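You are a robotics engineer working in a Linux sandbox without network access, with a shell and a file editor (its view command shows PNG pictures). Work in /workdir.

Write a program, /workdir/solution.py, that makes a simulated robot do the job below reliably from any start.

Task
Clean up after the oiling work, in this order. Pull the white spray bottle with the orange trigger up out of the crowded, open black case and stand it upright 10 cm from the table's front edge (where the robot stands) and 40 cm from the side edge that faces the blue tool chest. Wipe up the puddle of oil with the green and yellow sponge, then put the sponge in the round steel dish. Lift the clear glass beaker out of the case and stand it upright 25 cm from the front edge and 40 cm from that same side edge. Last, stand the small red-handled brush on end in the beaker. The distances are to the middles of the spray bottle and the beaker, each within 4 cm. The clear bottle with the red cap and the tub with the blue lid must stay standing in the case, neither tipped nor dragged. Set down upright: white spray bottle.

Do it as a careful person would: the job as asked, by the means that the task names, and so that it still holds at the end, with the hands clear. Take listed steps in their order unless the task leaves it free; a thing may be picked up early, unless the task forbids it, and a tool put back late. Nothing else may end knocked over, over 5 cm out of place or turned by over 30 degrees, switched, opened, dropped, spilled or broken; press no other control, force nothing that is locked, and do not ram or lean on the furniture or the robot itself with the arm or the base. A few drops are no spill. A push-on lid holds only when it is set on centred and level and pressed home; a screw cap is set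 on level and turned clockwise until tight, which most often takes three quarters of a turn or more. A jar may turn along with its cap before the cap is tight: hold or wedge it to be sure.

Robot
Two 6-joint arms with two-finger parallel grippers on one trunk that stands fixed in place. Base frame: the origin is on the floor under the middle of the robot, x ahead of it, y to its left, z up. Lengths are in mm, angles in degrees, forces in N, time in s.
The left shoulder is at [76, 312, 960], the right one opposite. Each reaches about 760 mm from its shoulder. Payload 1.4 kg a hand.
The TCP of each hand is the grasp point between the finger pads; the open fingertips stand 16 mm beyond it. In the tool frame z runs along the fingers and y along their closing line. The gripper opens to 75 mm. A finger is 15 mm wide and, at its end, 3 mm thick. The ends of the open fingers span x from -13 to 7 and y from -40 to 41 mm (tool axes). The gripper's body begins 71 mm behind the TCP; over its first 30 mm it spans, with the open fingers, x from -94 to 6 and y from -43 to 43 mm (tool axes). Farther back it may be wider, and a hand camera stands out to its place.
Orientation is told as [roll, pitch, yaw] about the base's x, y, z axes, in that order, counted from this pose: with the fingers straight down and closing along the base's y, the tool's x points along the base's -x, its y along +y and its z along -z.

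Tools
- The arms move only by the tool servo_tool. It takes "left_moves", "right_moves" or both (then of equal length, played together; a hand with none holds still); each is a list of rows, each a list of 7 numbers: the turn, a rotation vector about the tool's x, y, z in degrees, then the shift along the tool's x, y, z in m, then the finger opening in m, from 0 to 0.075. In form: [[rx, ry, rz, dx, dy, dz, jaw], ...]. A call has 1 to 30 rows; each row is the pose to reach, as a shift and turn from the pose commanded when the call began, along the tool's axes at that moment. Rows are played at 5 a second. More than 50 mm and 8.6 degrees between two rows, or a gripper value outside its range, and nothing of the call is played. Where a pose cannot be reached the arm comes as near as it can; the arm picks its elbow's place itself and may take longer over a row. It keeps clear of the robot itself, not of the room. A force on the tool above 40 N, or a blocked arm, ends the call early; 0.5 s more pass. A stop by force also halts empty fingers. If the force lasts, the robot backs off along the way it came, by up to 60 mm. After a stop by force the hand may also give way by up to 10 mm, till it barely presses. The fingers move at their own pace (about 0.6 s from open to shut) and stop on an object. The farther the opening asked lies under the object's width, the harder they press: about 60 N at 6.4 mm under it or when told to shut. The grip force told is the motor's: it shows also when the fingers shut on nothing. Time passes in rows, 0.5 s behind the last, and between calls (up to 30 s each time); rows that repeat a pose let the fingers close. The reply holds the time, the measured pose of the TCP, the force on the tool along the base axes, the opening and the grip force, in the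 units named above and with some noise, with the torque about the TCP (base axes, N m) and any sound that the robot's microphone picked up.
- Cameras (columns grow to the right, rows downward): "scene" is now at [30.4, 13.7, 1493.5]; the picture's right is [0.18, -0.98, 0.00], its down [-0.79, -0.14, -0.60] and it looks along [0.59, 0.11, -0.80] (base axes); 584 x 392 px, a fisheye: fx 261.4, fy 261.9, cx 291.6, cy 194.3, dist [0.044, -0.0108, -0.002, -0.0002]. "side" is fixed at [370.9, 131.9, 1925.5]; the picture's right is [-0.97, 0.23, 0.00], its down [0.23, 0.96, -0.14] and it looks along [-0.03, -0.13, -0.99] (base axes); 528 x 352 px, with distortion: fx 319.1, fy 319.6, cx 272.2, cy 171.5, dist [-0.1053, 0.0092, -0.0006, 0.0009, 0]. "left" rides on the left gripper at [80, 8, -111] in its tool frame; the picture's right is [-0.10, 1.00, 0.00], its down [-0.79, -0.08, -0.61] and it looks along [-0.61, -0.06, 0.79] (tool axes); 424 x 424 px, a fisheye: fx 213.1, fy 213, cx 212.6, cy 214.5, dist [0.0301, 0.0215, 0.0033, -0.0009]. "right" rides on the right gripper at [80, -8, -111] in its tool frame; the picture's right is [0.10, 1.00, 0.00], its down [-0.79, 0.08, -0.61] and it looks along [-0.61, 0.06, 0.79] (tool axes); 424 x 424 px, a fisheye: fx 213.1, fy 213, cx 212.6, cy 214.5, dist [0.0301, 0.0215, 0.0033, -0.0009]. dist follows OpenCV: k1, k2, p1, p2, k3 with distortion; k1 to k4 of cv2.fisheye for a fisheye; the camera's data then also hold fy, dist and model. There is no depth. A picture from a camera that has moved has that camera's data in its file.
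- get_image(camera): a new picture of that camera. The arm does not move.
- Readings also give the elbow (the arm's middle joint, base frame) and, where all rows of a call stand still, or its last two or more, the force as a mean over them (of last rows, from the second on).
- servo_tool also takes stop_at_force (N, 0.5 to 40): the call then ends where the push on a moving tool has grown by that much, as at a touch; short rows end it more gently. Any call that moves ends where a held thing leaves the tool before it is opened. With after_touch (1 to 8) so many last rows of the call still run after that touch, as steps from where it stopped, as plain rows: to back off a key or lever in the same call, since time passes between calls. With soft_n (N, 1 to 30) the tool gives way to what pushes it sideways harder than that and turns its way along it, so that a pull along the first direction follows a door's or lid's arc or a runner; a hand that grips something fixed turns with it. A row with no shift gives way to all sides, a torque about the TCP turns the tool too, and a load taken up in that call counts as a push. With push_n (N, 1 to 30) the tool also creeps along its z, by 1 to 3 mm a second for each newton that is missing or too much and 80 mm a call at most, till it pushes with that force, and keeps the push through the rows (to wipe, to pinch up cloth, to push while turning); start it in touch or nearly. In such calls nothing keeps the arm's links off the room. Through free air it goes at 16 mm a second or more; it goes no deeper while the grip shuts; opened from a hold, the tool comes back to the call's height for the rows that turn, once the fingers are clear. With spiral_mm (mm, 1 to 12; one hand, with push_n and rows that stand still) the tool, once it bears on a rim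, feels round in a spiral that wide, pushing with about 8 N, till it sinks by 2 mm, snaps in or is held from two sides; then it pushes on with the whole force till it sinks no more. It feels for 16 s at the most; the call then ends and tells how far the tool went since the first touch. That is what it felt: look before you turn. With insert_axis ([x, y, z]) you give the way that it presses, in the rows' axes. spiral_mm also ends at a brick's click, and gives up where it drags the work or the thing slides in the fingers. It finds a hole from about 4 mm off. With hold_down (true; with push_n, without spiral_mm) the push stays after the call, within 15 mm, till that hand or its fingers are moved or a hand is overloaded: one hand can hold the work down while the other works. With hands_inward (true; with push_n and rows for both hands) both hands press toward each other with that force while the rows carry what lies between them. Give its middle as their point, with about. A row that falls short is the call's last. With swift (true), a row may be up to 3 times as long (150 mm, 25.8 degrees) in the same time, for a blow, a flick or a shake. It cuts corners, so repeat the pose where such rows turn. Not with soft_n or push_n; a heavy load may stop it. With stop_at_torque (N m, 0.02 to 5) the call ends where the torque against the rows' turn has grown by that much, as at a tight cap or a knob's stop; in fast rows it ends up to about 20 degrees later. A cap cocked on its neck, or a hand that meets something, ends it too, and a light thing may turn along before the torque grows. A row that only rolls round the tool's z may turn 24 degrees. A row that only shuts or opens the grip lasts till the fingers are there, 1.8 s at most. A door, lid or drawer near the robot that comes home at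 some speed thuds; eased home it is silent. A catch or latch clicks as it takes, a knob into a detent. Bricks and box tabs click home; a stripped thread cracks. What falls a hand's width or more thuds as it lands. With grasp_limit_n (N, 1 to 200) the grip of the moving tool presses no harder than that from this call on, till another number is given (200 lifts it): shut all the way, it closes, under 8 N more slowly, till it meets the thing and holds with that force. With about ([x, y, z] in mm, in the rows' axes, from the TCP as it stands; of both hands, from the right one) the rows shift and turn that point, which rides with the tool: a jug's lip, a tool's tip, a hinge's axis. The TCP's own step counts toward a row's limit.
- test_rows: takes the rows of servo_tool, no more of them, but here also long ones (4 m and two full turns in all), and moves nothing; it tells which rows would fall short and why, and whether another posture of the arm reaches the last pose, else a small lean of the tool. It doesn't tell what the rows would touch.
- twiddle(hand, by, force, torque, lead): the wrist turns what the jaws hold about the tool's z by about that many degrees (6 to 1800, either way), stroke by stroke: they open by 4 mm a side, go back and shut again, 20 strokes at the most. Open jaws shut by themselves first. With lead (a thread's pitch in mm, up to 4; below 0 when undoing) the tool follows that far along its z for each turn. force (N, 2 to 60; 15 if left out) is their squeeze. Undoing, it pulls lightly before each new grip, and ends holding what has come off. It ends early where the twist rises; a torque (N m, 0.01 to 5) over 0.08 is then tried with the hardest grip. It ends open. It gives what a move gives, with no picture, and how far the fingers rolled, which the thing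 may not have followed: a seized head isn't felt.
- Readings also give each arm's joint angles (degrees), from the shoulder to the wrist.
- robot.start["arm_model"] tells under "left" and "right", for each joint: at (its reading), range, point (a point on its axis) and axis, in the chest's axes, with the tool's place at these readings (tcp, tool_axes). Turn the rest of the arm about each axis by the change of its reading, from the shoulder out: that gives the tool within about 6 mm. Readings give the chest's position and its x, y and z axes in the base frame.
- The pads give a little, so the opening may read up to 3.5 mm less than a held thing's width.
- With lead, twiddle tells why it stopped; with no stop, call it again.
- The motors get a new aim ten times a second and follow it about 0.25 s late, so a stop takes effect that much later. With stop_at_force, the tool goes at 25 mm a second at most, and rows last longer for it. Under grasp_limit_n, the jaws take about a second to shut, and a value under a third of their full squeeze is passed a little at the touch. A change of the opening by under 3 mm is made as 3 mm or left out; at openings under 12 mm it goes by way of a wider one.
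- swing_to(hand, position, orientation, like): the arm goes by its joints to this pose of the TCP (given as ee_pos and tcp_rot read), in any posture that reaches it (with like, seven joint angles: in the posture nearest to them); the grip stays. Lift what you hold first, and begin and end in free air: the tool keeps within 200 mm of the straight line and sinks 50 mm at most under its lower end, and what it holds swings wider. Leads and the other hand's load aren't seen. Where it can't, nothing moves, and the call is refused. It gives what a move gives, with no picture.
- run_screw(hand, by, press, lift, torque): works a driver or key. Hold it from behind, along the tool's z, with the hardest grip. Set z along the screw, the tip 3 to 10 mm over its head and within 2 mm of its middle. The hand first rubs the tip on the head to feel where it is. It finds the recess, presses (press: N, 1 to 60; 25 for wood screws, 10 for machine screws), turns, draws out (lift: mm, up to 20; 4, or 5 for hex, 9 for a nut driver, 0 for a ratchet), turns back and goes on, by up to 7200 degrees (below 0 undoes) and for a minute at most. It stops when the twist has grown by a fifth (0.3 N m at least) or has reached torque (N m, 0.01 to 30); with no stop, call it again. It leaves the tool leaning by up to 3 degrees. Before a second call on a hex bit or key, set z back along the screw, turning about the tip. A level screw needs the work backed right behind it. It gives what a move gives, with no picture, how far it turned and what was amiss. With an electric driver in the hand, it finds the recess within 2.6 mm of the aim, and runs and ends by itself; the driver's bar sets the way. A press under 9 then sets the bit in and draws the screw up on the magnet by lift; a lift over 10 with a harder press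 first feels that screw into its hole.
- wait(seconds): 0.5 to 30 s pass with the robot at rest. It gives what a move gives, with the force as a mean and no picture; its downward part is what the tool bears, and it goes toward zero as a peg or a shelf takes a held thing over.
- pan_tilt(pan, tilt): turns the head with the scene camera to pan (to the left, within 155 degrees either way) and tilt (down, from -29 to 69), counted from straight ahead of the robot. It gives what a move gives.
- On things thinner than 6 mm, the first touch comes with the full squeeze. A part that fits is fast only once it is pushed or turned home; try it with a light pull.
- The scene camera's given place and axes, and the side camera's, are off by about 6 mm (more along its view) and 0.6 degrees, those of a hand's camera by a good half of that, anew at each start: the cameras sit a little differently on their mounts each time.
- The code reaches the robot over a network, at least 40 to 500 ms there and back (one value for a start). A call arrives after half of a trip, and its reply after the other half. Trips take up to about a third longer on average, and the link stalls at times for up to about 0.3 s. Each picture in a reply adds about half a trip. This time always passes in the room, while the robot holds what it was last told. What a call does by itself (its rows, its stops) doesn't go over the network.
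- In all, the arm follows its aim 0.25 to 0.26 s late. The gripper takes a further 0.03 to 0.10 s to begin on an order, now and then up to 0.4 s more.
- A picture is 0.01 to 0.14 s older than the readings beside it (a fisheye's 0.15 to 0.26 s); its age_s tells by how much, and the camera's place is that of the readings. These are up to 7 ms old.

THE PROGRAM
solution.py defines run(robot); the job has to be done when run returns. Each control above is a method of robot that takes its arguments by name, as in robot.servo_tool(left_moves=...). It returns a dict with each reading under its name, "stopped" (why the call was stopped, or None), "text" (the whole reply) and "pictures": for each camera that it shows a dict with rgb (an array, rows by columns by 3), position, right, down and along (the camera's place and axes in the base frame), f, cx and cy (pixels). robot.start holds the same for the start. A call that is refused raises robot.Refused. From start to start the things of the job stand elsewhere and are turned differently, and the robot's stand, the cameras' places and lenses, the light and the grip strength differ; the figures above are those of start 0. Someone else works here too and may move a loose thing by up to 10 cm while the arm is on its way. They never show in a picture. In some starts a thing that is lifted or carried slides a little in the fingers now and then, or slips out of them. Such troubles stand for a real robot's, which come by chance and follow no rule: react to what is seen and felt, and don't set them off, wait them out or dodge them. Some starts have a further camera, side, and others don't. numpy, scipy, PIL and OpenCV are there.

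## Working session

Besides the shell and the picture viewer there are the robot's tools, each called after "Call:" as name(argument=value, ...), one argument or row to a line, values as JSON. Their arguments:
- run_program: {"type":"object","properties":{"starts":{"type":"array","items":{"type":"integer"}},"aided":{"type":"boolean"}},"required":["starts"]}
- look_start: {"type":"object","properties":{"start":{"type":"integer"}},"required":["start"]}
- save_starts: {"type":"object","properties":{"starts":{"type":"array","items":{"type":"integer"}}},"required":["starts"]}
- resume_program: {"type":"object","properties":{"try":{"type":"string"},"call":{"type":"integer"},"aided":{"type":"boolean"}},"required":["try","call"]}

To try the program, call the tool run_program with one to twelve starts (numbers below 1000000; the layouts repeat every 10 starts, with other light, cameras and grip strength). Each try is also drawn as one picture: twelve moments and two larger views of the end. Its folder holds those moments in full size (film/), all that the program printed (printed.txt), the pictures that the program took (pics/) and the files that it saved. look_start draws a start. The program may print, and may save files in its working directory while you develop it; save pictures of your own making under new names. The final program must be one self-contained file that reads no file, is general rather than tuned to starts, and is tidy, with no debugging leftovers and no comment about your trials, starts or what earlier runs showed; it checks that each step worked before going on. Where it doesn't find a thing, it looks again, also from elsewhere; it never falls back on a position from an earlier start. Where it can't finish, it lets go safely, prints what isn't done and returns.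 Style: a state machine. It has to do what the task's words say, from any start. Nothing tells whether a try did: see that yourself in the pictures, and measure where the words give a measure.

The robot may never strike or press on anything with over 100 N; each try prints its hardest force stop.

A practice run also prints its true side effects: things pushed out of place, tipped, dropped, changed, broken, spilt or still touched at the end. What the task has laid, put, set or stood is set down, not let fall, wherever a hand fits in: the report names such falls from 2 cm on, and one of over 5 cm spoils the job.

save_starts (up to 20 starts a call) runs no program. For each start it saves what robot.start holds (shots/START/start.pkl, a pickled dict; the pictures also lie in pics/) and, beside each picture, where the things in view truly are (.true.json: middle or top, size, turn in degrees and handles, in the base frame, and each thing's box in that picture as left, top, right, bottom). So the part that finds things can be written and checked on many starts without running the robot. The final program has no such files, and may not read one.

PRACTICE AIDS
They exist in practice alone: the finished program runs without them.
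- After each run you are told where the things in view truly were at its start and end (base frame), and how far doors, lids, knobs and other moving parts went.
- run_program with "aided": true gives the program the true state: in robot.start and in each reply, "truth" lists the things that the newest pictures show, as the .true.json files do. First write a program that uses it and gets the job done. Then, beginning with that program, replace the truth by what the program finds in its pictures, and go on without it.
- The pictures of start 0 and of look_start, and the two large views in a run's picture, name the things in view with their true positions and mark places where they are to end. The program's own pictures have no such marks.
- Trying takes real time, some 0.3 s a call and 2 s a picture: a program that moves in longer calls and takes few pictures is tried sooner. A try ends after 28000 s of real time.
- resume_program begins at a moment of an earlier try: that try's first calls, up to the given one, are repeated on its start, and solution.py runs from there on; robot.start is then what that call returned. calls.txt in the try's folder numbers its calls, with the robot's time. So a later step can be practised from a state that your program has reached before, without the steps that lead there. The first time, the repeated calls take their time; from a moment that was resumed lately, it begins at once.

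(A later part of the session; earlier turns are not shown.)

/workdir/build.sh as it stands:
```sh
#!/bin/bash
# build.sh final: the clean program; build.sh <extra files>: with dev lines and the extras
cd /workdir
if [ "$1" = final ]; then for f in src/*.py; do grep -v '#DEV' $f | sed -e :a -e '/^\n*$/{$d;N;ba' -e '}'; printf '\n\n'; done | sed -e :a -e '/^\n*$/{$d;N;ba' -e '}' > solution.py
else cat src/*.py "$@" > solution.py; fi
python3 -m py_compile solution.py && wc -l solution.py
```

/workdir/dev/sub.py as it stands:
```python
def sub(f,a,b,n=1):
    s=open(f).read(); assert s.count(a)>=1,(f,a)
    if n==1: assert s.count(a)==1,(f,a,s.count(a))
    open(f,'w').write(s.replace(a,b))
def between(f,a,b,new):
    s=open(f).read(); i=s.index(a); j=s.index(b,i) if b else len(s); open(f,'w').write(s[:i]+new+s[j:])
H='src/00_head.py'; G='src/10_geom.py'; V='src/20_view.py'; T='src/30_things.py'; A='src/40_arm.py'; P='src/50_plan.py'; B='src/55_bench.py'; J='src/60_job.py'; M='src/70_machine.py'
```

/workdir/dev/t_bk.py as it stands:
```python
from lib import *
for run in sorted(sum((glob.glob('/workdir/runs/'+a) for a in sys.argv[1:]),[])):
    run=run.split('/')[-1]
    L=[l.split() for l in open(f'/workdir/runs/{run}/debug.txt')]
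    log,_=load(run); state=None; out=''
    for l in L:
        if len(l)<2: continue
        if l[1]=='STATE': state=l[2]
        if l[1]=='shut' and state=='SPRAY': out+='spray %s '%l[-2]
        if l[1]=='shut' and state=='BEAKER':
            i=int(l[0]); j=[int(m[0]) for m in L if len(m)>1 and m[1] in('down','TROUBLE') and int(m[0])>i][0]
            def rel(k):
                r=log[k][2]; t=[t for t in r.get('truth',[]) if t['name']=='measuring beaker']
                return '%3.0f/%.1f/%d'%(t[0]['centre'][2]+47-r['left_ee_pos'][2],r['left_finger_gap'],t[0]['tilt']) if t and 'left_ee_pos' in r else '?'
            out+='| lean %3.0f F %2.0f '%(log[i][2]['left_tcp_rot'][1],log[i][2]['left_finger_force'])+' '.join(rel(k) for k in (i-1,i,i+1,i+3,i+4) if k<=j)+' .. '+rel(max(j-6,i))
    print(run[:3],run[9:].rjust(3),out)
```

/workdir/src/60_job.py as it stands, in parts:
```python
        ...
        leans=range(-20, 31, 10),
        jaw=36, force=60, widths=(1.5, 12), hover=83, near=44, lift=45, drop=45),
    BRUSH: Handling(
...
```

Call:
run_program(
  starts=[127,129,130,131,132,133,134,135,137,138,156,139],
  aided=true,
)

```text
start 127: the program ran to its end; ended at 557 s after 310 calls; force stops 0; side effects: none; picture: runs/025_start127/film.png
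truly, at the start (base frame, mm): degreaser bottle middle [450.0, 243.0, 855.0], turned -90.0 degrees; table front top [500.0, 534.0, 740.0], turned -90.0 degrees; white spirit bottle middle [527.0, 305.0, 864.0], turned -90.0 degrees; grease tub middle [453.0, 338.0, 766.0], turned -90.0 degrees; sponge middle [484.0, -319.0, 756.0]; parts dish middle [654.0, -268.0, 761.0], turned 106.0 degrees; measuring beaker middle [526.0, 192.0, 790.0], turned -90.0 degrees; grease brush middle [596.0, -112.0, 746.0], turned -157.0 degrees; degreaser bottle trigger middle [450.0, 274.0, 923.0], turned to -0.0 degrees (shut 0.0, open 20.0); lid middle [527.0, 305.0, 978.0], turned -90.0 degrees; zip slider middle [393.0, 365.0, 765.0], slid to 197.0 (shut 0.0, open 197.0); grease lid middle [453.0, 338.0, 788.0], turned -90.0 degrees; zip case middle [490.0, 260.0, 754.0], turned 0.0 degrees
truly, at the end (base frame, mm): degreaser bottle middle [448.0, 47.0, 852.0], turned -75.0 degrees; table front top [500.0, 534.0, 740.0], turned -90.0 degrees; white spirit bottle middle [527.0, 305.0, 864.0], turned -90.0 degrees; grease tub middle [453.0, 338.0, 766.0], turned -90.0 degrees; sponge middle [662.0, -270.0, 770.0]; parts dish middle [654.0, -268.0, 761.0], turned 106.0 degrees; measuring beaker middle [601.0, 42.0, 787.0], turned -101.0 degrees; grease brush middle [606.0, 40.0, 827.0], turned 77.0 degrees; lid middle [527.0, 305.0, 978.0], turned -90.0 degrees
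truly, parts that move: degreaser bottle trigger turns from 0 (shut) to 20 (open) degrees: -0 at the start, -0 to -0 on the way, -0 at the end; zip slider slides from 0 (shut) to 197 (open) mm: 197 at the start, 197 to 197 on the way, 197 at the end; case lid turns from 0 (shut) to 170 (open) degrees: 170 at the start, 170 to 170 on the way, 170 at the end; cut-off lever turns from 0 (shut) to 26 (open) degrees: -0 at the start, -0 to -0 on the way, -0 at the end; parts scale tare button slides from 0 (shut) to 2 (open) mm: -0 at the start, -0 to -0 on the way, -0 at the end

start 129: the program ran to its end; ended at 503 s after 291 calls; force stops 0; side effects: none; picture: runs/025_start129/film.png
truly, at the start (base frame, mm): degreaser bottle middle [350.0, 293.0, 855.0], turned -90.0 degrees; table front top [400.0, 584.0, 740.0], turned -90.0 degrees; white spirit bottle middle [426.0, 355.0, 864.0], turned -90.0 degrees; grease tub middle [353.0, 388.0, 766.0], turned -90.0 degrees; sponge middle [413.0, -269.0, 756.0]; parts dish middle [553.0, -175.0, 761.0], turned 91.0 degrees; measuring beaker middle [426.0, 242.0, 790.0], turned -90.0 degrees; grease brush middle [494.0, -35.0, 746.0], turned 160.0 degrees; degreaser bottle trigger middle [350.0, 324.0, 923.0], turned to -0.0 degrees (shut 0.0, open 20.0); lid middle [426.0, 355.0, 978.0], turned -90.0 degrees; zip case middle [390.0, 310.0, 754.0], turned 0.0 degrees; grease lid middle [353.0, 388.0, 788.0], turned -90.0 degrees; zip slider middle [293.0, 415.0, 765.0], slid to 197.0 (shut 0.0, open 197.0); cut-off lever middle [720.0, -81.0, 750.0], turned to -0.0 degrees (shut 0.0, open 26.0); cut-off brake middle [668.0, -8.0, 756.0], turned -90.0 degrees
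truly, at the end (base frame, mm): degreaser bottle middle [342.0, 90.0, 852.0], turned -76.0 degrees; table front top [400.0, 584.0, 740.0], turned -90.0 degrees; white spirit bottle middle [426.0, 355.0, 864.0], turned -90.0 degrees; grease tub middle [353.0, 388.0, 766.0], turned -90.0 degrees; sponge middle [552.0, -177.0, 770.0]; parts dish middle [553.0, -175.0, 761.0], turned 91.0 degrees; measuring beaker middle [496.0, 76.0, 787.0], turned -123.0 degrees; grease brush middle [500.0, 73.0, 827.0], turned 74.0 degrees; lid middle [426.0, 355.0, 978.0], turned -90.0 degrees; grease lid middle [353.0, 388.0, 788.0], turned -90.0 degrees
truly, parts that move: degreaser bottle trigger turns from 0 (shut) to 20 (open) degrees: -0 at the start, -0 to -0 on the way, -0 at the end; zip slider slides from 0 (shut) to 197 (open) mm: 197 at the start, 197 to 197 on the way, 197 at the end; cut-off lever turns from 0 (shut) to 26 (open) degrees: -0 at the start, -0 to -0 on the way, -0 at the end; case lid turns from 0 (shut) to 170 (open) degrees: 170 at the start, 170 to 170 on the way, 170 at the end

start 130: the program ran to its end; ended at 556 s after 281 calls; force stops 0; side effects: none; picture: runs/025_start130/film.png
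truly, at the start (base frame, mm): degreaser bottle middle [400.0, 293.0, 855.0], turned -90.0 degrees; table front top [450.0, 584.0, 740.0], turned -90.0 degrees; white spirit bottle middle [476.0, 355.0, 864.0], turned -90.0 degrees; grease tub middle [403.0, 388.0, 766.0], turned -90.0 degrees; sponge middle [415.0, -268.0, 756.0]; parts dish middle [664.0, -245.0, 761.0], turned -85.0 degrees; measuring beaker middle [476.0, 242.0, 790.0], turned -90.0 degrees; grease brush middle [535.0, -56.0, 746.0], turned 101.0 degrees; lid middle [476.0, 355.0, 978.0], turned -90.0 degrees; zip slider middle [343.0, 415.0, 765.0], slid to 197.0 (shut 0.0, open 197.0); grease lid middle [403.0, 388.0, 788.0], turned -90.0 degrees; zip case middle [440.0, 310.0, 754.0], turned 0.0 degrees
truly, at the end (base frame, mm): degreaser bottle middle [396.0, 98.0, 852.0], turned -75.0 degrees; table front top [450.0, 584.0, 740.0], turned -90.0 degrees; white spirit bottle middle [476.0, 355.0, 864.0], turned -90.0 degrees; grease tub middle [403.0, 388.0, 766.0], turned -90.0 degrees; sponge middle [665.0, -247.0, 770.0]; parts dish middle [664.0, -245.0, 761.0], turned -85.0 degrees; measuring beaker middle [552.0, 88.0, 787.0], turned -106.0 degrees; grease brush middle [554.0, 87.0, 827.0], turned 90.0 degrees; lid middle [476.0, 355.0, 978.0], turned -90.0 degrees; grease lid middle [403.0, 388.0, 788.0], turned -90.0 degrees
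truly, parts that move: zip slider slides from 0 (shut) to 197 (open) mm: 197 at the start, 197 to 197 on the way, 197 at the end; case lid turns from 0 (shut) to 170 (open) degrees: 170 at the start, 170 to 170 on the way, 170 at the end; degreaser bottle trigger turns from 0 (shut) to 20 (open) degrees: -0 at the start, -0 to -0 on the way, -0 at the end; cut-off lever turns from 0 (shut) to 26 (open) degrees: -0 at the start, -0 to -0 on the way, -0 at the end
Trying to stand the brush in the beaker: the brush is not where it was.

start 131: the program ran to its end; ended at 432 s after 266 calls; force stops 0; side effects: none; picture: runs/025_start131/film.png
truly, at the start (base frame, mm): degreaser bottle middle [350.0, 243.0, 855.0], turned -90.0 degrees; table front top [400.0, 534.0, 740.0], turned -90.0 degrees; white spirit bottle middle [426.0, 305.0, 864.0], turned -90.0 degrees; grease tub middle [353.0, 338.0, 766.0], turned -90.0 degrees; sponge middle [406.0, -257.0, 756.0]; parts dish middle [640.0, -282.0, 761.0], turned -103.0 degrees; measuring beaker middle [426.0, 192.0, 790.0], turned -90.0 degrees; grease brush middle [506.0, -118.0, 746.0], turned 7.0 degrees; lid middle [426.0, 305.0, 978.0], turned -90.0 degrees; degreaser bottle trigger middle [350.0, 274.0, 923.0], turned to -0.0 degrees (shut 0.0, open 20.0); zip slider middle [293.0, 365.0, 765.0], slid to 197.0 (shut 0.0, open 197.0); grease lid middle [353.0, 338.0, 788.0], turned -90.0 degrees; zip case middle [390.0, 260.0, 754.0], turned 0.0 degrees
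truly, at the end (base frame, mm): degreaser bottle middle [345.0, 49.0, 852.0], turned -76.0 degrees; table front top [400.0, 534.0, 740.0], turned -90.0 degrees; white spirit bottle middle [426.0, 305.0, 864.0], turned -90.0 degrees; grease tub middle [353.0, 338.0, 766.0], turned -90.0 degrees; sponge middle [644.0, -284.0, 770.0]; parts dish middle [640.0, -282.0, 761.0], turned -103.0 degrees; measuring beaker middle [499.0, 37.0, 787.0], turned -104.0 degrees; grease brush middle [507.0, 20.0, 818.0], turned 115.0 degrees; lid middle [426.0, 305.0, 978.0], turned -90.0 degrees; grease lid middle [353.0, 338.0, 788.0], turned -90.0 degrees
truly, parts that move: degreaser bottle trigger turns from 0 (shut) to 20 (open) degrees: -0 at the start, -0 to -0 on the way, -0 at the end; zip slider slides from 0 (shut) to 197 (open) mm: 197 at the start, 197 to 197 on the way, 197 at the end; case lid turns from 0 (shut) to 170 (open) degrees: 170 at the start, 170 to 170 on the way, 170 at the end; cut-off lever turns from 0 (shut) to 26 (open) degrees: -0 at the start, -0 to -0 on the way, -0 at the end

start 132: the program ran to its end; ended at 563 s after 309 calls; force stops 0; side effects: none; picture: runs/025_start132/film.png
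truly, at the start (base frame, mm): degreaser bottle middle [350.0, 243.0, 855.0], turned -90.0 degrees; table front top [400.0, 534.0, 740.0], turned -90.0 degrees; white spirit bottle middle [427.0, 305.0, 864.0], turned -90.0 degrees; grease tub middle [353.0, 338.0, 766.0], turned -90.0 degrees; sponge middle [335.0, -306.0, 756.0]; parts dish middle [546.0, -290.0, 761.0], turned -79.0 degrees; measuring beaker middle [426.0, 192.0, 790.0], turned -90.0 degrees; grease brush middle [516.0, -104.0, 746.0], turned -26.0 degrees; lid middle [427.0, 305.0, 978.0], turned -90.0 degrees; degreaser bottle trigger middle [350.0, 274.0, 923.0], turned to -0.0 degrees (shut 0.0, open 20.0); zip slider middle [293.0, 365.0, 765.0], slid to 197.0 (shut 0.0, open 197.0); grease lid middle [353.0, 338.0, 788.0], turned -90.0 degrees; zip case middle [390.0, 260.0, 754.0], turned 0.0 degrees; case lid middle [572.0, 260.0, 774.0], turned to 170.0 degrees (shut 0.0, open 170.0)
truly, at the end (base frame, mm): degreaser bottle middle [347.0, 51.0, 852.0], turned -89.0 degrees; table front top [400.0, 534.0, 740.0], turned -90.0 degrees; white spirit bottle middle [427.0, 305.0, 864.0], turned -90.0 degrees; grease tub middle [353.0, 338.0, 766.0], turned -90.0 degrees; sponge middle [547.0, -286.0, 770.0]; parts dish middle [546.0, -290.0, 761.0], turned -79.0 degrees; measuring beaker middle [506.0, 41.0, 787.0], turned -167.0 degrees; grease brush middle [508.0, 39.0, 827.0], turned 60.0 degrees; lid middle [427.0, 305.0, 978.0], turned -90.0 degrees; grease lid middle [353.0, 338.0, 788.0], turned -90.0 degrees
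truly, parts that move: degreaser bottle trigger turns from 0 (shut) to 20 (open) degrees: -0 at the start, -0 to -0 on the way, -0 at the end; zip slider slides from 0 (shut) to 197 (open) mm: 197 at the start, 197 to 197 on the way, 197 at the end; case lid turns from 0 (shut) to 170 (open) degrees: 170 at the start, 170 to 170 on the way, 170 at the end; cut-off lever turns from 0 (shut) to 26 (open) degrees: -0 at the start, -0 to -0 on the way, -0 at the end; parts scale tare button slides from 0 (shut) to 2 (open) mm: -0 at the start, -0 to -0 on the way, -0 at the end

start 133: the program ran to its end; ended at 522 s after 297 calls; force stops 0; side effects: none; picture: runs/025_start133/film.png
truly, at the start (base frame, mm): degreaser bottle middle [350.0, 243.0, 855.0], turned -90.0 degrees; table front top [400.0, 534.0, 740.0], turned -90.0 degrees; white spirit bottle middle [427.0, 305.0, 864.0], turned -90.0 degrees; grease tub middle [353.0, 338.0, 766.0], turned -90.0 degrees; sponge middle [362.0, -302.0, 756.0]; parts dish middle [554.0, -263.0, 761.0], turned 174.0 degrees; measuring beaker middle [434.0, 215.0, 790.0], turned 176.0 degrees; grease brush middle [507.0, -74.0, 746.0], turned 158.0 degrees; degreaser bottle trigger middle [350.0, 274.0, 923.0], turned to -0.0 degrees (shut 0.0, open 20.0); lid middle [427.0, 305.0, 978.0], turned -90.0 degrees; grease lid middle [353.0, 338.0, 788.0], turned -90.0 degrees; zip slider middle [293.0, 365.0, 765.0], slid to 197.0 (shut 0.0, open 197.0); zip case middle [390.0, 260.0, 754.0], turned 0.0 degrees; case lid middle [572.0, 260.0, 774.0], turned to 170.0 degrees (shut 0.0, open 170.0)
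truly, at the end (base frame, mm): degreaser bottle middle [347.0, 50.0, 852.0], turned -90.0 degrees; table front top [400.0, 534.0, 740.0], turned -90.0 degrees; white spirit bottle middle [427.0, 305.0, 864.0], turned -90.0 degrees; grease tub middle [353.0, 338.0, 766.0], turned -90.0 degrees; sponge middle [557.0, -266.0, 770.0]; parts dish middle [554.0, -263.0, 761.0], turned 174.0 degrees; measuring beaker middle [501.0, 32.0, 787.0], turned 120.0 degrees; grease brush middle [503.0, 34.0, 827.0], turned 76.0 degrees; lid middle [427.0, 305.0, 978.0], turned -90.0 degrees; grease lid middle [353.0, 338.0, 788.0], turned -90.0 degrees
truly, parts that move: degreaser bottle trigger turns from 0 (shut) to 20 (open) degrees: -0 at the start, -0 to -0 on the way, -0 at the end; zip slider slides from 0 (shut) to 197 (open) mm: 197 at the start, 197 to 197 on the way, 197 at the end; case lid turns from 0 (shut) to 170 (open) degrees: 170 at the start, 170 to 170 on the way, 170 at the end; cut-off lever turns from 0 (shut) to 26 (open) degrees: -0 at the start, -0 to -0 on the way, -0 at the end

start 134: the program ran to its end; ended at 464 s after 302 calls; force stops 0; side effects: none; picture: runs/025_start134/film.png
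truly, at the start (base frame, mm): degreaser bottle middle [400.0, 243.0, 855.0], turned -90.0 degrees; table front top [450.0, 534.0, 740.0], turned -90.0 degrees; white spirit bottle middle [476.0, 305.0, 864.0], turned -90.0 degrees; grease tub middle [403.0, 338.0, 766.0], turned -90.0 degrees; sponge middle [349.0, -253.0, 756.0]; parts dish middle [620.0, -199.0, 761.0], turned -162.0 degrees; measuring beaker middle [476.0, 192.0, 790.0], turned -90.0 degrees; grease brush middle [557.0, -68.0, 746.0], turned 4.0 degrees; degreaser bottle trigger middle [400.0, 274.0, 923.0], turned to -0.0 degrees (shut 0.0, open 20.0); lid middle [476.0, 305.0, 978.0], turned -90.0 degrees; zip slider middle [343.0, 365.0, 765.0], slid to 197.0 (shut 0.0, open 197.0); grease lid middle [403.0, 338.0, 788.0], turned -90.0 degrees; zip case middle [440.0, 260.0, 754.0], turned 0.0 degrees
truly, at the end (base frame, mm): degreaser bottle middle [395.0, 45.0, 852.0], turned -75.0 degrees; table front top [450.0, 534.0, 740.0], turned -90.0 degrees; white spirit bottle middle [476.0, 305.0, 864.0], turned -90.0 degrees; grease tub middle [403.0, 338.0, 766.0], turned -90.0 degrees; sponge middle [616.0, -200.0, 770.0]; parts dish middle [620.0, -199.0, 761.0], turned -162.0 degrees; measuring beaker middle [547.0, 38.0, 787.0], turned -85.0 degrees; grease brush middle [552.0, 35.0, 827.0], turned 80.0 degrees; lid middle [476.0, 305.0, 978.0], turned -90.0 degrees; grease lid middle [403.0, 338.0, 788.0], turned -90.0 degrees
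truly, parts that move: degreaser bottle trigger turns from 0 (shut) to 20 (open) degrees: -0 at the start, -0 to -0 on the way, -0 at the end; zip slider slides from 0 (shut) to 197 (open) mm: 197 at the start, 197 to 197 on the way, 197 at the end; case lid turns from 0 (shut) to 170 (open) degrees: 170 at the start, 170 to 170 on the way, 170 at the end; cut-off lever turns from 0 (shut) to 26 (open) degrees: -0 at the start, -0 to -0 on the way, -0 at the end

start 135: the program ran to its end; ended at 510 s after 300 calls; force stops 0; side effects: none; picture: runs/025_start135/film.png
truly, at the start (base frame, mm): degreaser bottle middle [400.0, 243.0, 855.0], turned -90.0 degrees; table front top [450.0, 534.0, 740.0], turned -90.0 degrees; white spirit bottle middle [477.0, 305.0, 864.0], turned -90.0 degrees; grease tub middle [403.0, 338.0, 766.0], turned -90.0 degrees; sponge middle [470.0, -262.0, 756.0]; parts dish middle [612.0, -302.0, 761.0], turned 180.0 degrees; measuring beaker middle [476.0, 192.0, 790.0], turned -90.0 degrees; grease brush middle [542.0, -54.0, 746.0], turned 9.0 degrees; degreaser bottle trigger middle [400.0, 274.0, 923.0], turned to -0.0 degrees (shut 0.0, open 20.0); lid middle [477.0, 305.0, 978.0], turned -90.0 degrees; zip slider middle [343.0, 365.0, 765.0], slid to 197.0 (shut 0.0, open 197.0); grease lid middle [403.0, 338.0, 788.0], turned -90.0 degrees; zip case middle [440.0, 260.0, 754.0], turned 0.0 degrees
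truly, at the end (base frame, mm): degreaser bottle middle [393.0, 49.0, 852.0], turned -60.0 degrees; table front top [450.0, 534.0, 740.0], turned -90.0 degrees; white spirit bottle middle [477.0, 305.0, 864.0], turned -90.0 degrees; grease tub middle [403.0, 338.0, 766.0], turned -90.0 degrees; sponge middle [616.0, -305.0, 770.0]; parts dish middle [612.0, -302.0, 761.0], turned 180.0 degrees; measuring beaker middle [552.0, 40.0, 787.0], turned -119.0 degrees; grease brush middle [554.0, 37.0, 827.0], turned 61.0 degrees; lid middle [477.0, 305.0, 978.0], turned -90.0 degrees; grease lid middle [403.0, 338.0, 788.0], turned -90.0 degrees
truly, parts that move: degreaser bottle trigger turns from 0 (shut) to 20 (open) degrees: -0 at the start, -0 to -0 on the way, -0 at the end; zip slider slides from 0 (shut) to 197 (open) mm: 197 at the start, 197 to 197 on the way, 197 at the end; case lid turns from 0 (shut) to 170 (open) degrees: 170 at the start, 170 to 170 on the way, 170 at the end; cut-off lever turns from 0 (shut) to 26 (open) degrees: -0 at the start, -0 to -0 on the way, -0 at the end; parts scale tare button slides from 0 (shut) to 2 (open) mm: -0 at the start, -0 to -0 on the way, -0 at the end

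start 137: the program ran to its end; ended at 457 s after 303 calls; force stops 0; side effects: none; picture: runs/025_start137/film.png
truly, at the start (base frame, mm): degreaser bottle middle [450.0, 243.0, 855.0], turned -90.0 degrees; table front top [500.0, 534.0, 740.0], turned -90.0 degrees; white spirit bottle middle [527.0, 305.0, 864.0], turned -90.0 degrees; grease tub middle [453.0, 338.0, 766.0], turned -90.0 degrees; sponge middle [484.0, -319.0, 756.0]; parts dish middle [654.0, -268.0, 761.0], turned 106.0 degrees; measuring beaker middle [526.0, 192.0, 790.0], turned -90.0 degrees; grease brush middle [596.0, -112.0, 746.0], turned -157.0 degrees; degreaser bottle trigger middle [450.0, 274.0, 923.0], turned to -0.0 degrees (shut 0.0, open 20.0); lid middle [527.0, 305.0, 978.0], turned -90.0 degrees; zip slider middle [393.0, 365.0, 765.0], slid to 197.0 (shut 0.0, open 197.0); grease lid middle [453.0, 338.0, 788.0], turned -90.0 degrees; zip case middle [490.0, 260.0, 754.0], turned 0.0 degrees
truly, at the end (base frame, mm): degreaser bottle middle [443.0, 50.0, 852.0], turned -76.0 degrees; table front top [500.0, 534.0, 740.0], turned -90.0 degrees; white spirit bottle middle [527.0, 305.0, 864.0], turned -90.0 degrees; grease tub middle [453.0, 338.0, 766.0], turned -90.0 degrees; sponge middle [660.0, -272.0, 770.0]; parts dish middle [654.0, -268.0, 761.0], turned 106.0 degrees; measuring beaker middle [599.0, 38.0, 787.0], turned -93.0 degrees; grease brush middle [603.0, 54.0, 818.0], turned -108.0 degrees; lid middle [527.0, 305.0, 978.0], turned -90.0 degrees
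truly, parts that move: degreaser bottle trigger turns from 0 (shut) to 20 (open) degrees: -0 at the start, -0 to -0 on the way, -0 at the end; zip slider slides from 0 (shut) to 197 (open) mm: 197 at the start, 197 to 197 on the way, 197 at the end; case lid turns from 0 (shut) to 170 (open) degrees: 170 at the start, 170 to 170 on the way, 170 at the end; cut-off lever turns from 0 (shut) to 26 (open) degrees: -0 at the start, -0 to -0 on the way, -0 at the end

start 138: the program ran to its end; ended at 646 s after 389 calls; force stops 0; side effects: none; picture: runs/025_start138/film.png
truly, at the start (base frame, mm): degreaser bottle middle [400.0, 243.0, 855.0], turned -90.0 degrees; table front top [450.0, 534.0, 740.0], turned -90.0 degrees; white spirit bottle middle [477.0, 305.0, 864.0], turned -90.0 degrees; grease tub middle [403.0, 338.0, 766.0], turned -90.0 degrees; sponge middle [339.0, -263.0, 756.0]; parts dish middle [702.0, -284.0, 761.0], turned -176.0 degrees; measuring beaker middle [476.0, 192.0, 790.0], turned -90.0 degrees; grease brush middle [549.0, -159.0, 746.0], turned -96.0 degrees; degreaser bottle trigger middle [400.0, 274.0, 923.0], turned to -0.0 degrees (shut 0.0, open 20.0); lid middle [477.0, 305.0, 978.0], turned -90.0 degrees; grease lid middle [403.0, 338.0, 788.0], turned -90.0 degrees; zip case middle [440.0, 260.0, 754.0], turned 0.0 degrees; zip slider middle [343.0, 365.0, 765.0], slid to 197.0 (shut 0.0, open 197.0)
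truly, at the end (base frame, mm): degreaser bottle middle [394.0, 37.0, 852.0], turned -90.0 degrees; table front top [450.0, 534.0, 740.0], turned -90.0 degrees; white spirit bottle middle [477.0, 305.0, 864.0], turned -90.0 degrees; grease tub middle [403.0, 338.0, 766.0], turned -90.0 degrees; sponge middle [698.0, -284.0, 770.0]; parts dish middle [702.0, -284.0, 761.0], turned -176.0 degrees; measuring beaker middle [548.0, 33.0, 787.0], turned -99.0 degrees; grease brush middle [553.0, 29.0, 827.0], turned 91.0 degrees; lid middle [477.0, 305.0, 978.0], turned -90.0 degrees; grease lid middle [403.0, 338.0, 788.0], turned -90.0 degrees
truly, parts that move: degreaser bottle trigger turns from 0 (shut) to 20 (open) degrees: -0 at the start, -0 to -0 on the way, -0 at the end; zip slider slides from 0 (shut) to 197 (open) mm: 197 at the start, 197 to 197 on the way, 197 at the end; case lid turns from 0 (shut) to 170 (open) degrees: 170 at the start, 170 to 170 on the way, 170 at the end; power key slides from 0 (shut) to 2 (open) mm: -0 at the start, -0 to -0 on the way, -0 at the end; cut-off lever turns from 0 (shut) to 26 (open) degrees: -0 at the start, -0 to -0 on the way, -0 at the end; parts scale tare button slides from 0 (shut) to 2 (open) mm: -0 at the start, -0 to -0 on the way, -0 at the end

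start 156: the program ran to its end; ended at 540 s after 348 calls; force stops 0; side effects: none; picture: runs/025_start156/film.png
truly, at the start (base frame, mm): degreaser bottle middle [400.0, 193.0, 855.0], turned -90.0 degrees; table front top [450.0, 484.0, 740.0], turned -90.0 degrees; white spirit bottle middle [477.0, 255.0, 864.0], turned -90.0 degrees; grease tub middle [403.0, 288.0, 766.0], turned -90.0 degrees; sponge middle [440.0, -303.0, 756.0]; parts dish middle [735.0, -331.0, 761.0], turned -2.0 degrees; measuring beaker middle [487.0, 117.0, 790.0], turned 86.0 degrees; grease brush middle [545.0, -140.0, 746.0], turned -16.0 degrees; degreaser bottle trigger middle [400.0, 224.0, 923.0], turned to -0.0 degrees (shut 0.0, open 20.0); lid middle [477.0, 255.0, 978.0], turned -90.0 degrees; grease lid middle [403.0, 288.0, 788.0], turned -90.0 degrees; zip slider middle [343.0, 315.0, 765.0], slid to 197.0 (shut 0.0, open 197.0); zip case middle [440.0, 210.0, 754.0], turned 0.0 degrees; case lid middle [622.0, 210.0, 774.0], turned to 170.0 degrees (shut 0.0, open 170.0)
truly, at the end (base frame, mm): degreaser bottle middle [396.0, -6.0, 852.0], turned -75.0 degrees; table front top [450.0, 484.0, 740.0], turned -90.0 degrees; white spirit bottle middle [477.0, 255.0, 864.0], turned -90.0 degrees; grease tub middle [403.0, 288.0, 766.0], turned -90.0 degrees; sponge middle [737.0, -335.0, 770.0]; parts dish middle [734.0, -332.0, 761.0], turned -3.0 degrees; measuring beaker middle [550.0, -16.0, 787.0], turned 77.0 degrees; grease brush middle [558.0, -18.0, 827.0], turned 59.0 degrees; lid middle [477.0, 255.0, 978.0], turned -90.0 degrees
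truly, parts that move: degreaser bottle trigger turns from 0 (shut) to 20 (open) degrees: -0 at the start, -0 to -0 on the way, -0 at the end; zip slider slides from 0 (shut) to 197 (open) mm: 197 at the start, 197 to 197 on the way, 197 at the end; case lid turns from 0 (shut) to 170 (open) degrees: 170 at the start, 170 to 170 on the way, 170 at the end; cut-off lever turns from 0 (shut) to 26 (open) degrees: -0 at the start, -0 to -0 on the way, -0 at the end; parts scale tare button slides from 0 (shut) to 2 (open) mm: -0 at the start, -0 to -0 on the way, -0 at the end

start 139: the program ran to its end; ended at 496 s after 303 calls; force stops 0; side effects: none; picture: runs/025_start139/film.png
truly, at the start (base frame, mm): degreaser bottle middle [350.0, 293.0, 855.0], turned -90.0 degrees; table front top [400.0, 584.0, 740.0], turned -90.0 degrees; white spirit bottle middle [427.0, 355.0, 864.0], turned -90.0 degrees; grease tub middle [353.0, 388.0, 766.0], turned -90.0 degrees; sponge middle [413.0, -269.0, 756.0]; parts dish middle [553.0, -175.0, 761.0], turned 91.0 degrees; measuring beaker middle [426.0, 242.0, 790.0], turned -90.0 degrees; grease brush middle [494.0, -35.0, 746.0], turned 160.0 degrees; degreaser bottle trigger middle [350.0, 324.0, 923.0], turned to -0.0 degrees (shut 0.0, open 20.0); lid middle [427.0, 355.0, 978.0], turned -90.0 degrees; zip slider middle [293.0, 415.0, 765.0], slid to 197.0 (shut 0.0, open 197.0); grease lid middle [353.0, 388.0, 788.0], turned -90.0 degrees; zip case middle [390.0, 310.0, 754.0], turned 0.0 degrees
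truly, at the end (base frame, mm): degreaser bottle middle [346.0, 99.0, 852.0], turned -74.0 degrees; table front top [400.0, 584.0, 740.0], turned -90.0 degrees; white spirit bottle middle [427.0, 355.0, 864.0], turned -90.0 degrees; grease tub middle [353.0, 388.0, 766.0], turned -90.0 degrees; sponge middle [557.0, -174.0, 770.0]; parts dish middle [553.0, -175.0, 761.0], turned 91.0 degrees; measuring beaker middle [501.0, 88.0, 787.0], turned -123.0 degrees; grease brush middle [507.0, 88.0, 827.0], turned 60.0 degrees; lid middle [427.0, 355.0, 978.0], turned -90.0 degrees; grease lid middle [353.0, 388.0, 788.0], turned -90.0 degrees
truly, parts that move: degreaser bottle trigger turns from 0 (shut) to 20 (open) degrees: -0 at the start, -0 to -0 on the way, -0 at the end; zip slider slides from 0 (shut) to 197 (open) mm: 197 at the start, 197 to 197 on the way, 197 at the end; case lid turns from 0 (shut) to 170 (open) degrees: 170 at the start, 170 to 170 on the way, 170 at the end; cut-off lever turns from 0 (shut) to 26 (open) degrees: -0 at the start, -0 to -0 on the way, -0 at the end
```

```bash
cd /workdir; export OMP_NUM_THREADS=1 OPENBLAS_NUM_THREADS=1; python3 dev/t_bk.py '025_*'; for r in runs/025_*; do echo $r $(grep -E ' oil | TROUBLE|brush stands|sponge in dish' $r/debug.txt | cut -d' ' -f2-12 | tr '\n' ';'); done; cat dev/t_oil.py; python3 dev/t_oil.py '025_*'
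```

```text
025 127 spray 24.0 | lean -30 F 50  19/35.8/0  22/5.8/4  20/5.8/3  20/5.8/4  21/5.8/5 ..  20/5.8/4
025 129 spray 23.9 | lean  -8 F 58  26/35.6/0  28/9.0/3  26/9.0/2  30/9.0/3  28/9.0/4 ..  28/9.0/3
025 130 spray 23.9 | lean -20 F 60  16/35.9/0  19/5.5/4  17/5.5/3  18/5.5/4  18/5.5/5 ..  17/5.5/4
025 131 spray 23.9 | lean -17 F 50  24/35.7/0  28/6.1/3  26/6.1/3  28/6.1/4  28/6.1/5 ..  26/6.1/4
025 132 spray 23.8 | lean -11 F 58  17/35.8/0  19/6.9/3  19/6.9/4  19/6.9/3  19/6.9/4 ..  18/6.9/4
025 133 spray 23.8 | lean -20 F 56  21/35.6/0  23/7.2/3  23/7.2/4  23/7.2/3  23/7.2/5 ..  22/7.2/4
025 134 spray 23.8 | lean -31 F 59  14/35.9/0  16/6.6/2  14/6.6/1  15/6.6/2  14/6.6/3 ..  13/6.6/2
025 135 spray 23.8 | lean -29 F 59  22/35.8/0  24/7.0/3  23/7.0/3  24/7.0/3  23/7.0/4 ..  23/7.0/3
025 137 spray 23.9 | lean -30 F 50  21/35.8/0  23/7.3/3  22/7.3/2  22/7.3/3  22/7.3/4 .. ?
025 138 spray 23.9 | lean -30 F 52  21/35.7/0  23/6.5/3  22/6.5/2  23/6.5/3  22/6.5/3 ..  22/6.5/3
025 139 spray 23.8 | lean  -7 F 58  19/35.8/0  21/6.4/3  19/6.4/3  21/6.4/2  21/6.4/3 ..  20/6.4/2
025 156 spray 23.9 | lean -29 F 53  20/35.7/0  23/5.3/3  22/5.3/2  22/5.3/3  17/4.9/4 ..  16/4.9/3
runs/025_start127 oil 0 1.0;sponge in dish 0.67;brush stands 53;sponge in dish 0.64;oil 0 1.0;
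runs/025_start129 oil 0 1.0;sponge in dish 0.69;brush stands 54;sponge in dish 0.69;oil 0 1.0;
runs/025_start130 oil 0 1.0;sponge in dish 0.64;TROUBLE the brush is not where it was ;brush stands 23;sponge in dish 0.61;oil 0 1.0;
runs/025_start131 oil 0 1.0;sponge in dish 0.69;brush stands 191;sponge in dish 0.65;oil 0 1.0;
runs/025_start132 oil 0 1.0;sponge in dish 0.6;brush stands 79;sponge in dish 0.66;oil 0 1.0;
runs/025_start133 oil 0 1.0;sponge in dish 0.72;brush stands 53;sponge in dish 0.66;oil 0 1.0;
runs/025_start134 oil 0 1.0;sponge in dish 0.65;brush stands 83;sponge in dish 0.67;oil 0 1.0;
runs/025_start135 oil 0 1.0;sponge in dish 0.69;brush stands 76;sponge in dish 0.67;oil 0 1.0;
runs/025_start137 oil 0 1.0;sponge in dish 0.7;brush stands 25;sponge in dish 0.65;oil 0 1.0;
runs/025_start138 oil 6 1.0;oil 0 1.0;sponge in dish 0.55;brush stands 92;sponge in dish 0.65;oil 0 1.0;
runs/025_start139 oil 0 1.0;sponge in dish 0.66;brush stands 77;sponge in dish 0.62;oil 0 1.0;
runs/025_start156 oil 0 1.0;sponge in dish 0.44;brush stands 49;sponge in dish 0.63;oil 0 1.0;
from lib import *
def pic(f):
    d=json.load(open(f[:-4]+'.json')); d['rgb']=cv2.imread(f)[...,::-1]; return View(d)
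ims=[];lab=[]
for run in sorted(sum((glob.glob('/workdir/runs/'+a) for a in sys.argv[1:]),[])):
    fs=sorted(glob.glob(run+'/pics/*scene.png')); fs=[f for f in fs if not f.split('/')[-1].startswith('000')]
    vs=[pic(f) for f in fs[:2]]; b=Bench(vs); m=b.table.CELLS[b.puddle>0].mean(0)
    P=m+at_height(grid(np.arange(110,-110,-1.4),np.arange(110,-110,-1.4)),0)
    for v in (vs[0],pic(fs[-1])):
        ims.append(v.at(v.rgb,P).astype(np.uint8)[...,::-1].copy()); lab.append(run.split('/')[-1])
        col=v.at(v.colour,P); f=col[...,0]-col[...,1]+.45*(col[...,2]-col[...,1])
        ims.append(np.dstack([np.clip(128-f*1200,0,255).astype(np.uint8)]*3)); lab.append('')
mont(ims,8,labels=lab)
```

View /workdir/v/a.png

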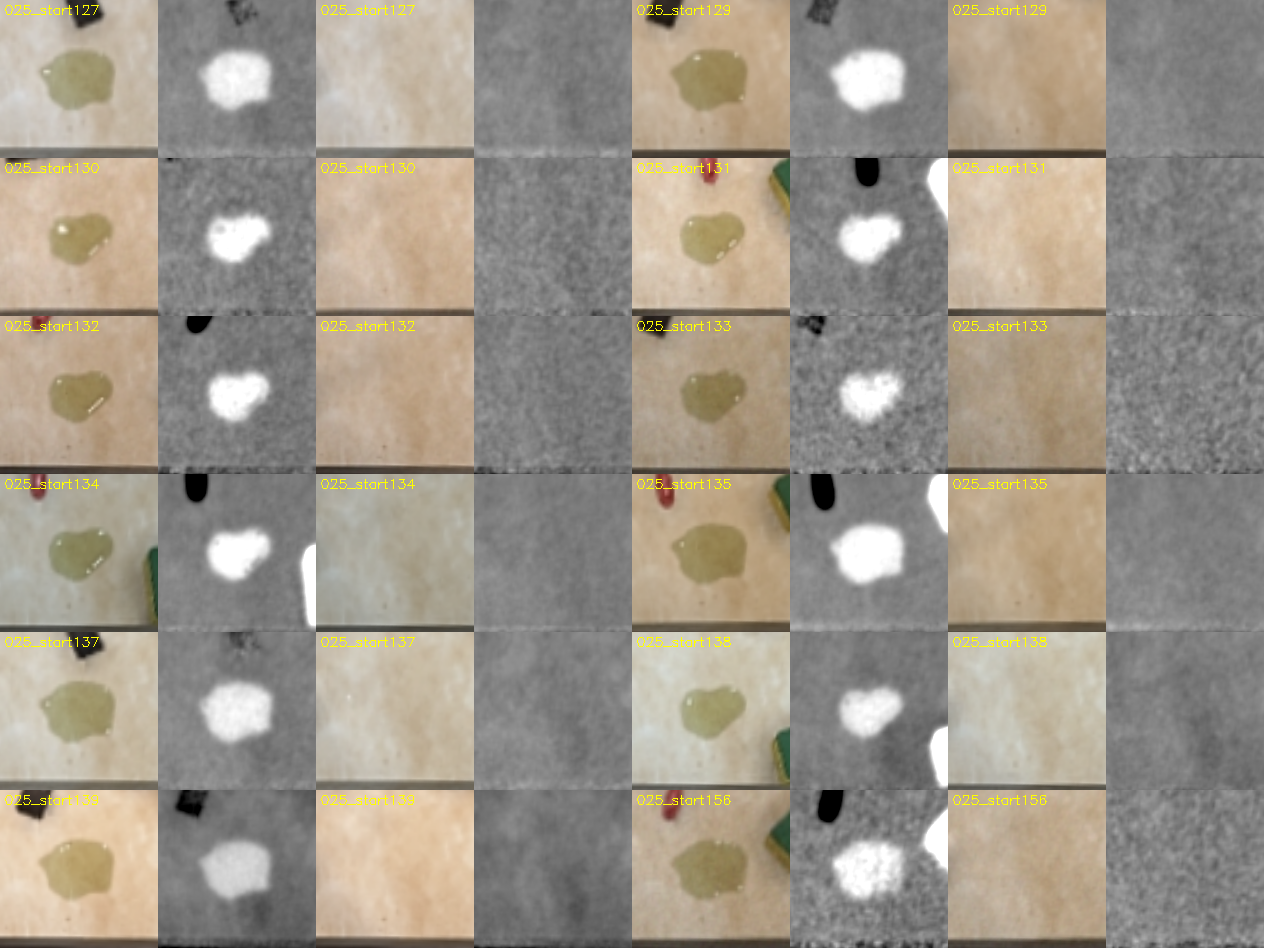

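View /workdir/runs/025_start137/film.png

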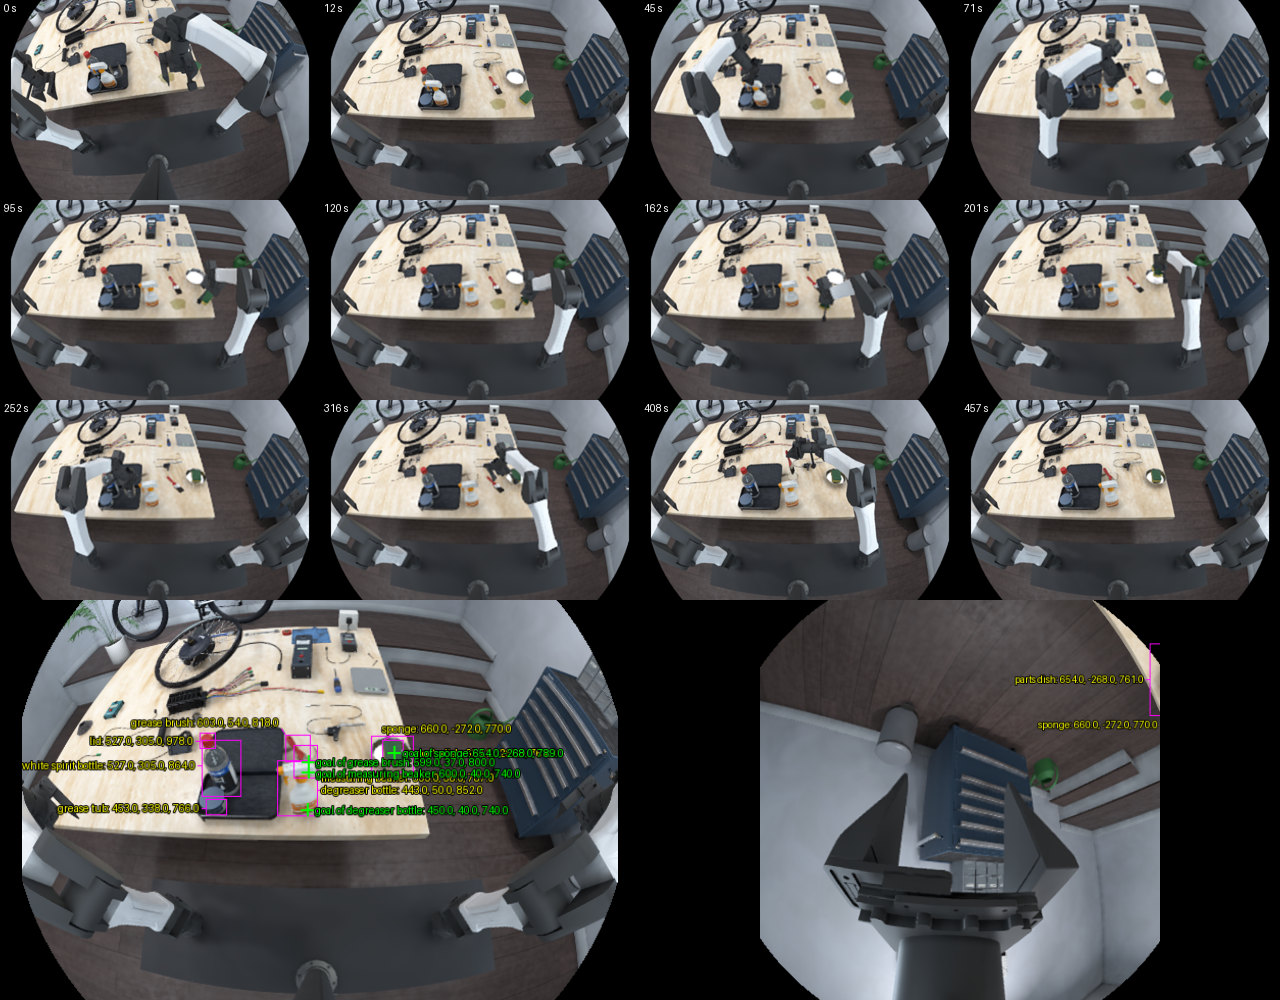

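```bash
cd /workdir; export OMP_NUM_THREADS=1 OPENBLAS_NUM_THREADS=1; cat dev/t_cov2.py; python3 dev/t_cov2.py 025_start137
```

```text
from lib import *
ims=[];lab=[]
for run in sys.argv[1:]:
    log,notes=load(run); vs=views_of(run); b=Bench(vs[:2]); m=b.puddle_places.mean(0)
    idx=[int(l.split()[0]) for l in open(f'/workdir/runs/{run}/debug.txt') if ' oil ' in l]
    P=m+at_height(grid(np.arange(110,-110,-.7),np.arange(110,-110,-.7)),0)
    for v in [vs[0]]+[v for v in vs if v.index in idx]:
        for i,kind,k in notes:
            if i==v.index and kind=='view': v.open=k['open'].astype(np.float32)
        ims.append(v.at(v.rgb,P).astype(np.uint8)[...,::-1].copy()); lab.append(v.index)
        o=v.at(v.layers['oil'],P); ims.append(np.dstack([(255*o).astype(np.uint8)]*3)); lab.append('')
mont(ims[::2]+ims[1::2],len(ims)//2,labels=lab[::2]+lab[1::2])
```

View /workdir/v/a.png

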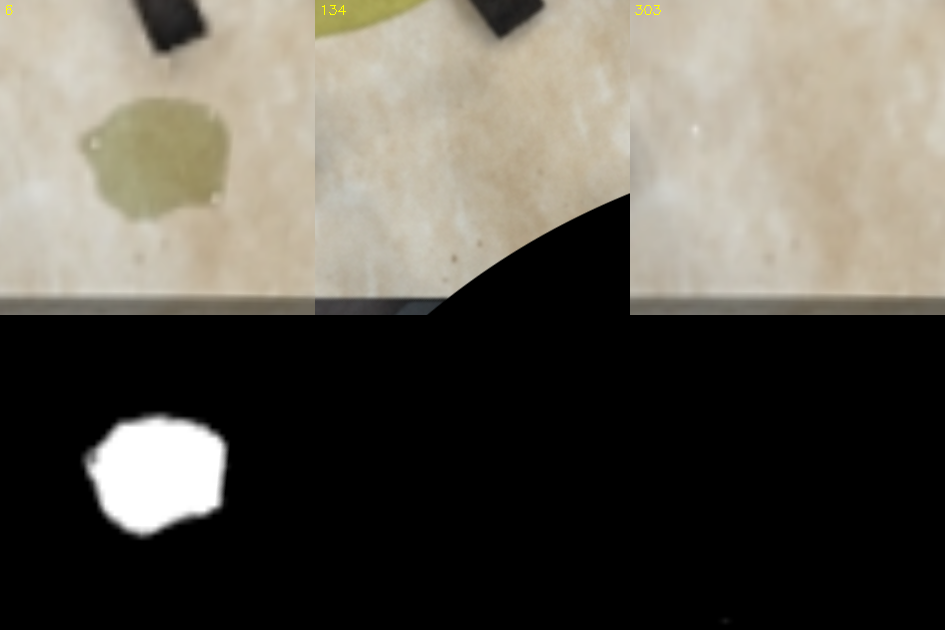

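```bash
cd /workdir; cat > dev/edit1.py <<'EOF'
from sub import *
sub(J,"widths=(1.5, 12)","widths=(1.5, 16)")
EOF
python3 dev/edit1.py; ./build.sh dev/wrap.py; cat > dev/sumup.sh <<'EOF'
#!/bin/bash
for r in /workdir/runs/$1; do echo $(basename $r) $(grep -E ' oil | TROUBLE|brush stands|sponge in dish| rest ' $r/debug.txt | cut -d' ' -f2-12 | sed -e 's/sponge in dish/sd/' -e 's/brush stands/bs/' -e 's/ 1.0$//' -e 's/^rest.*/rest/' | tr '\n' ';'); done
EOF
chmod +x dev/sumup.sh
```

```text
2030 solution.py
```

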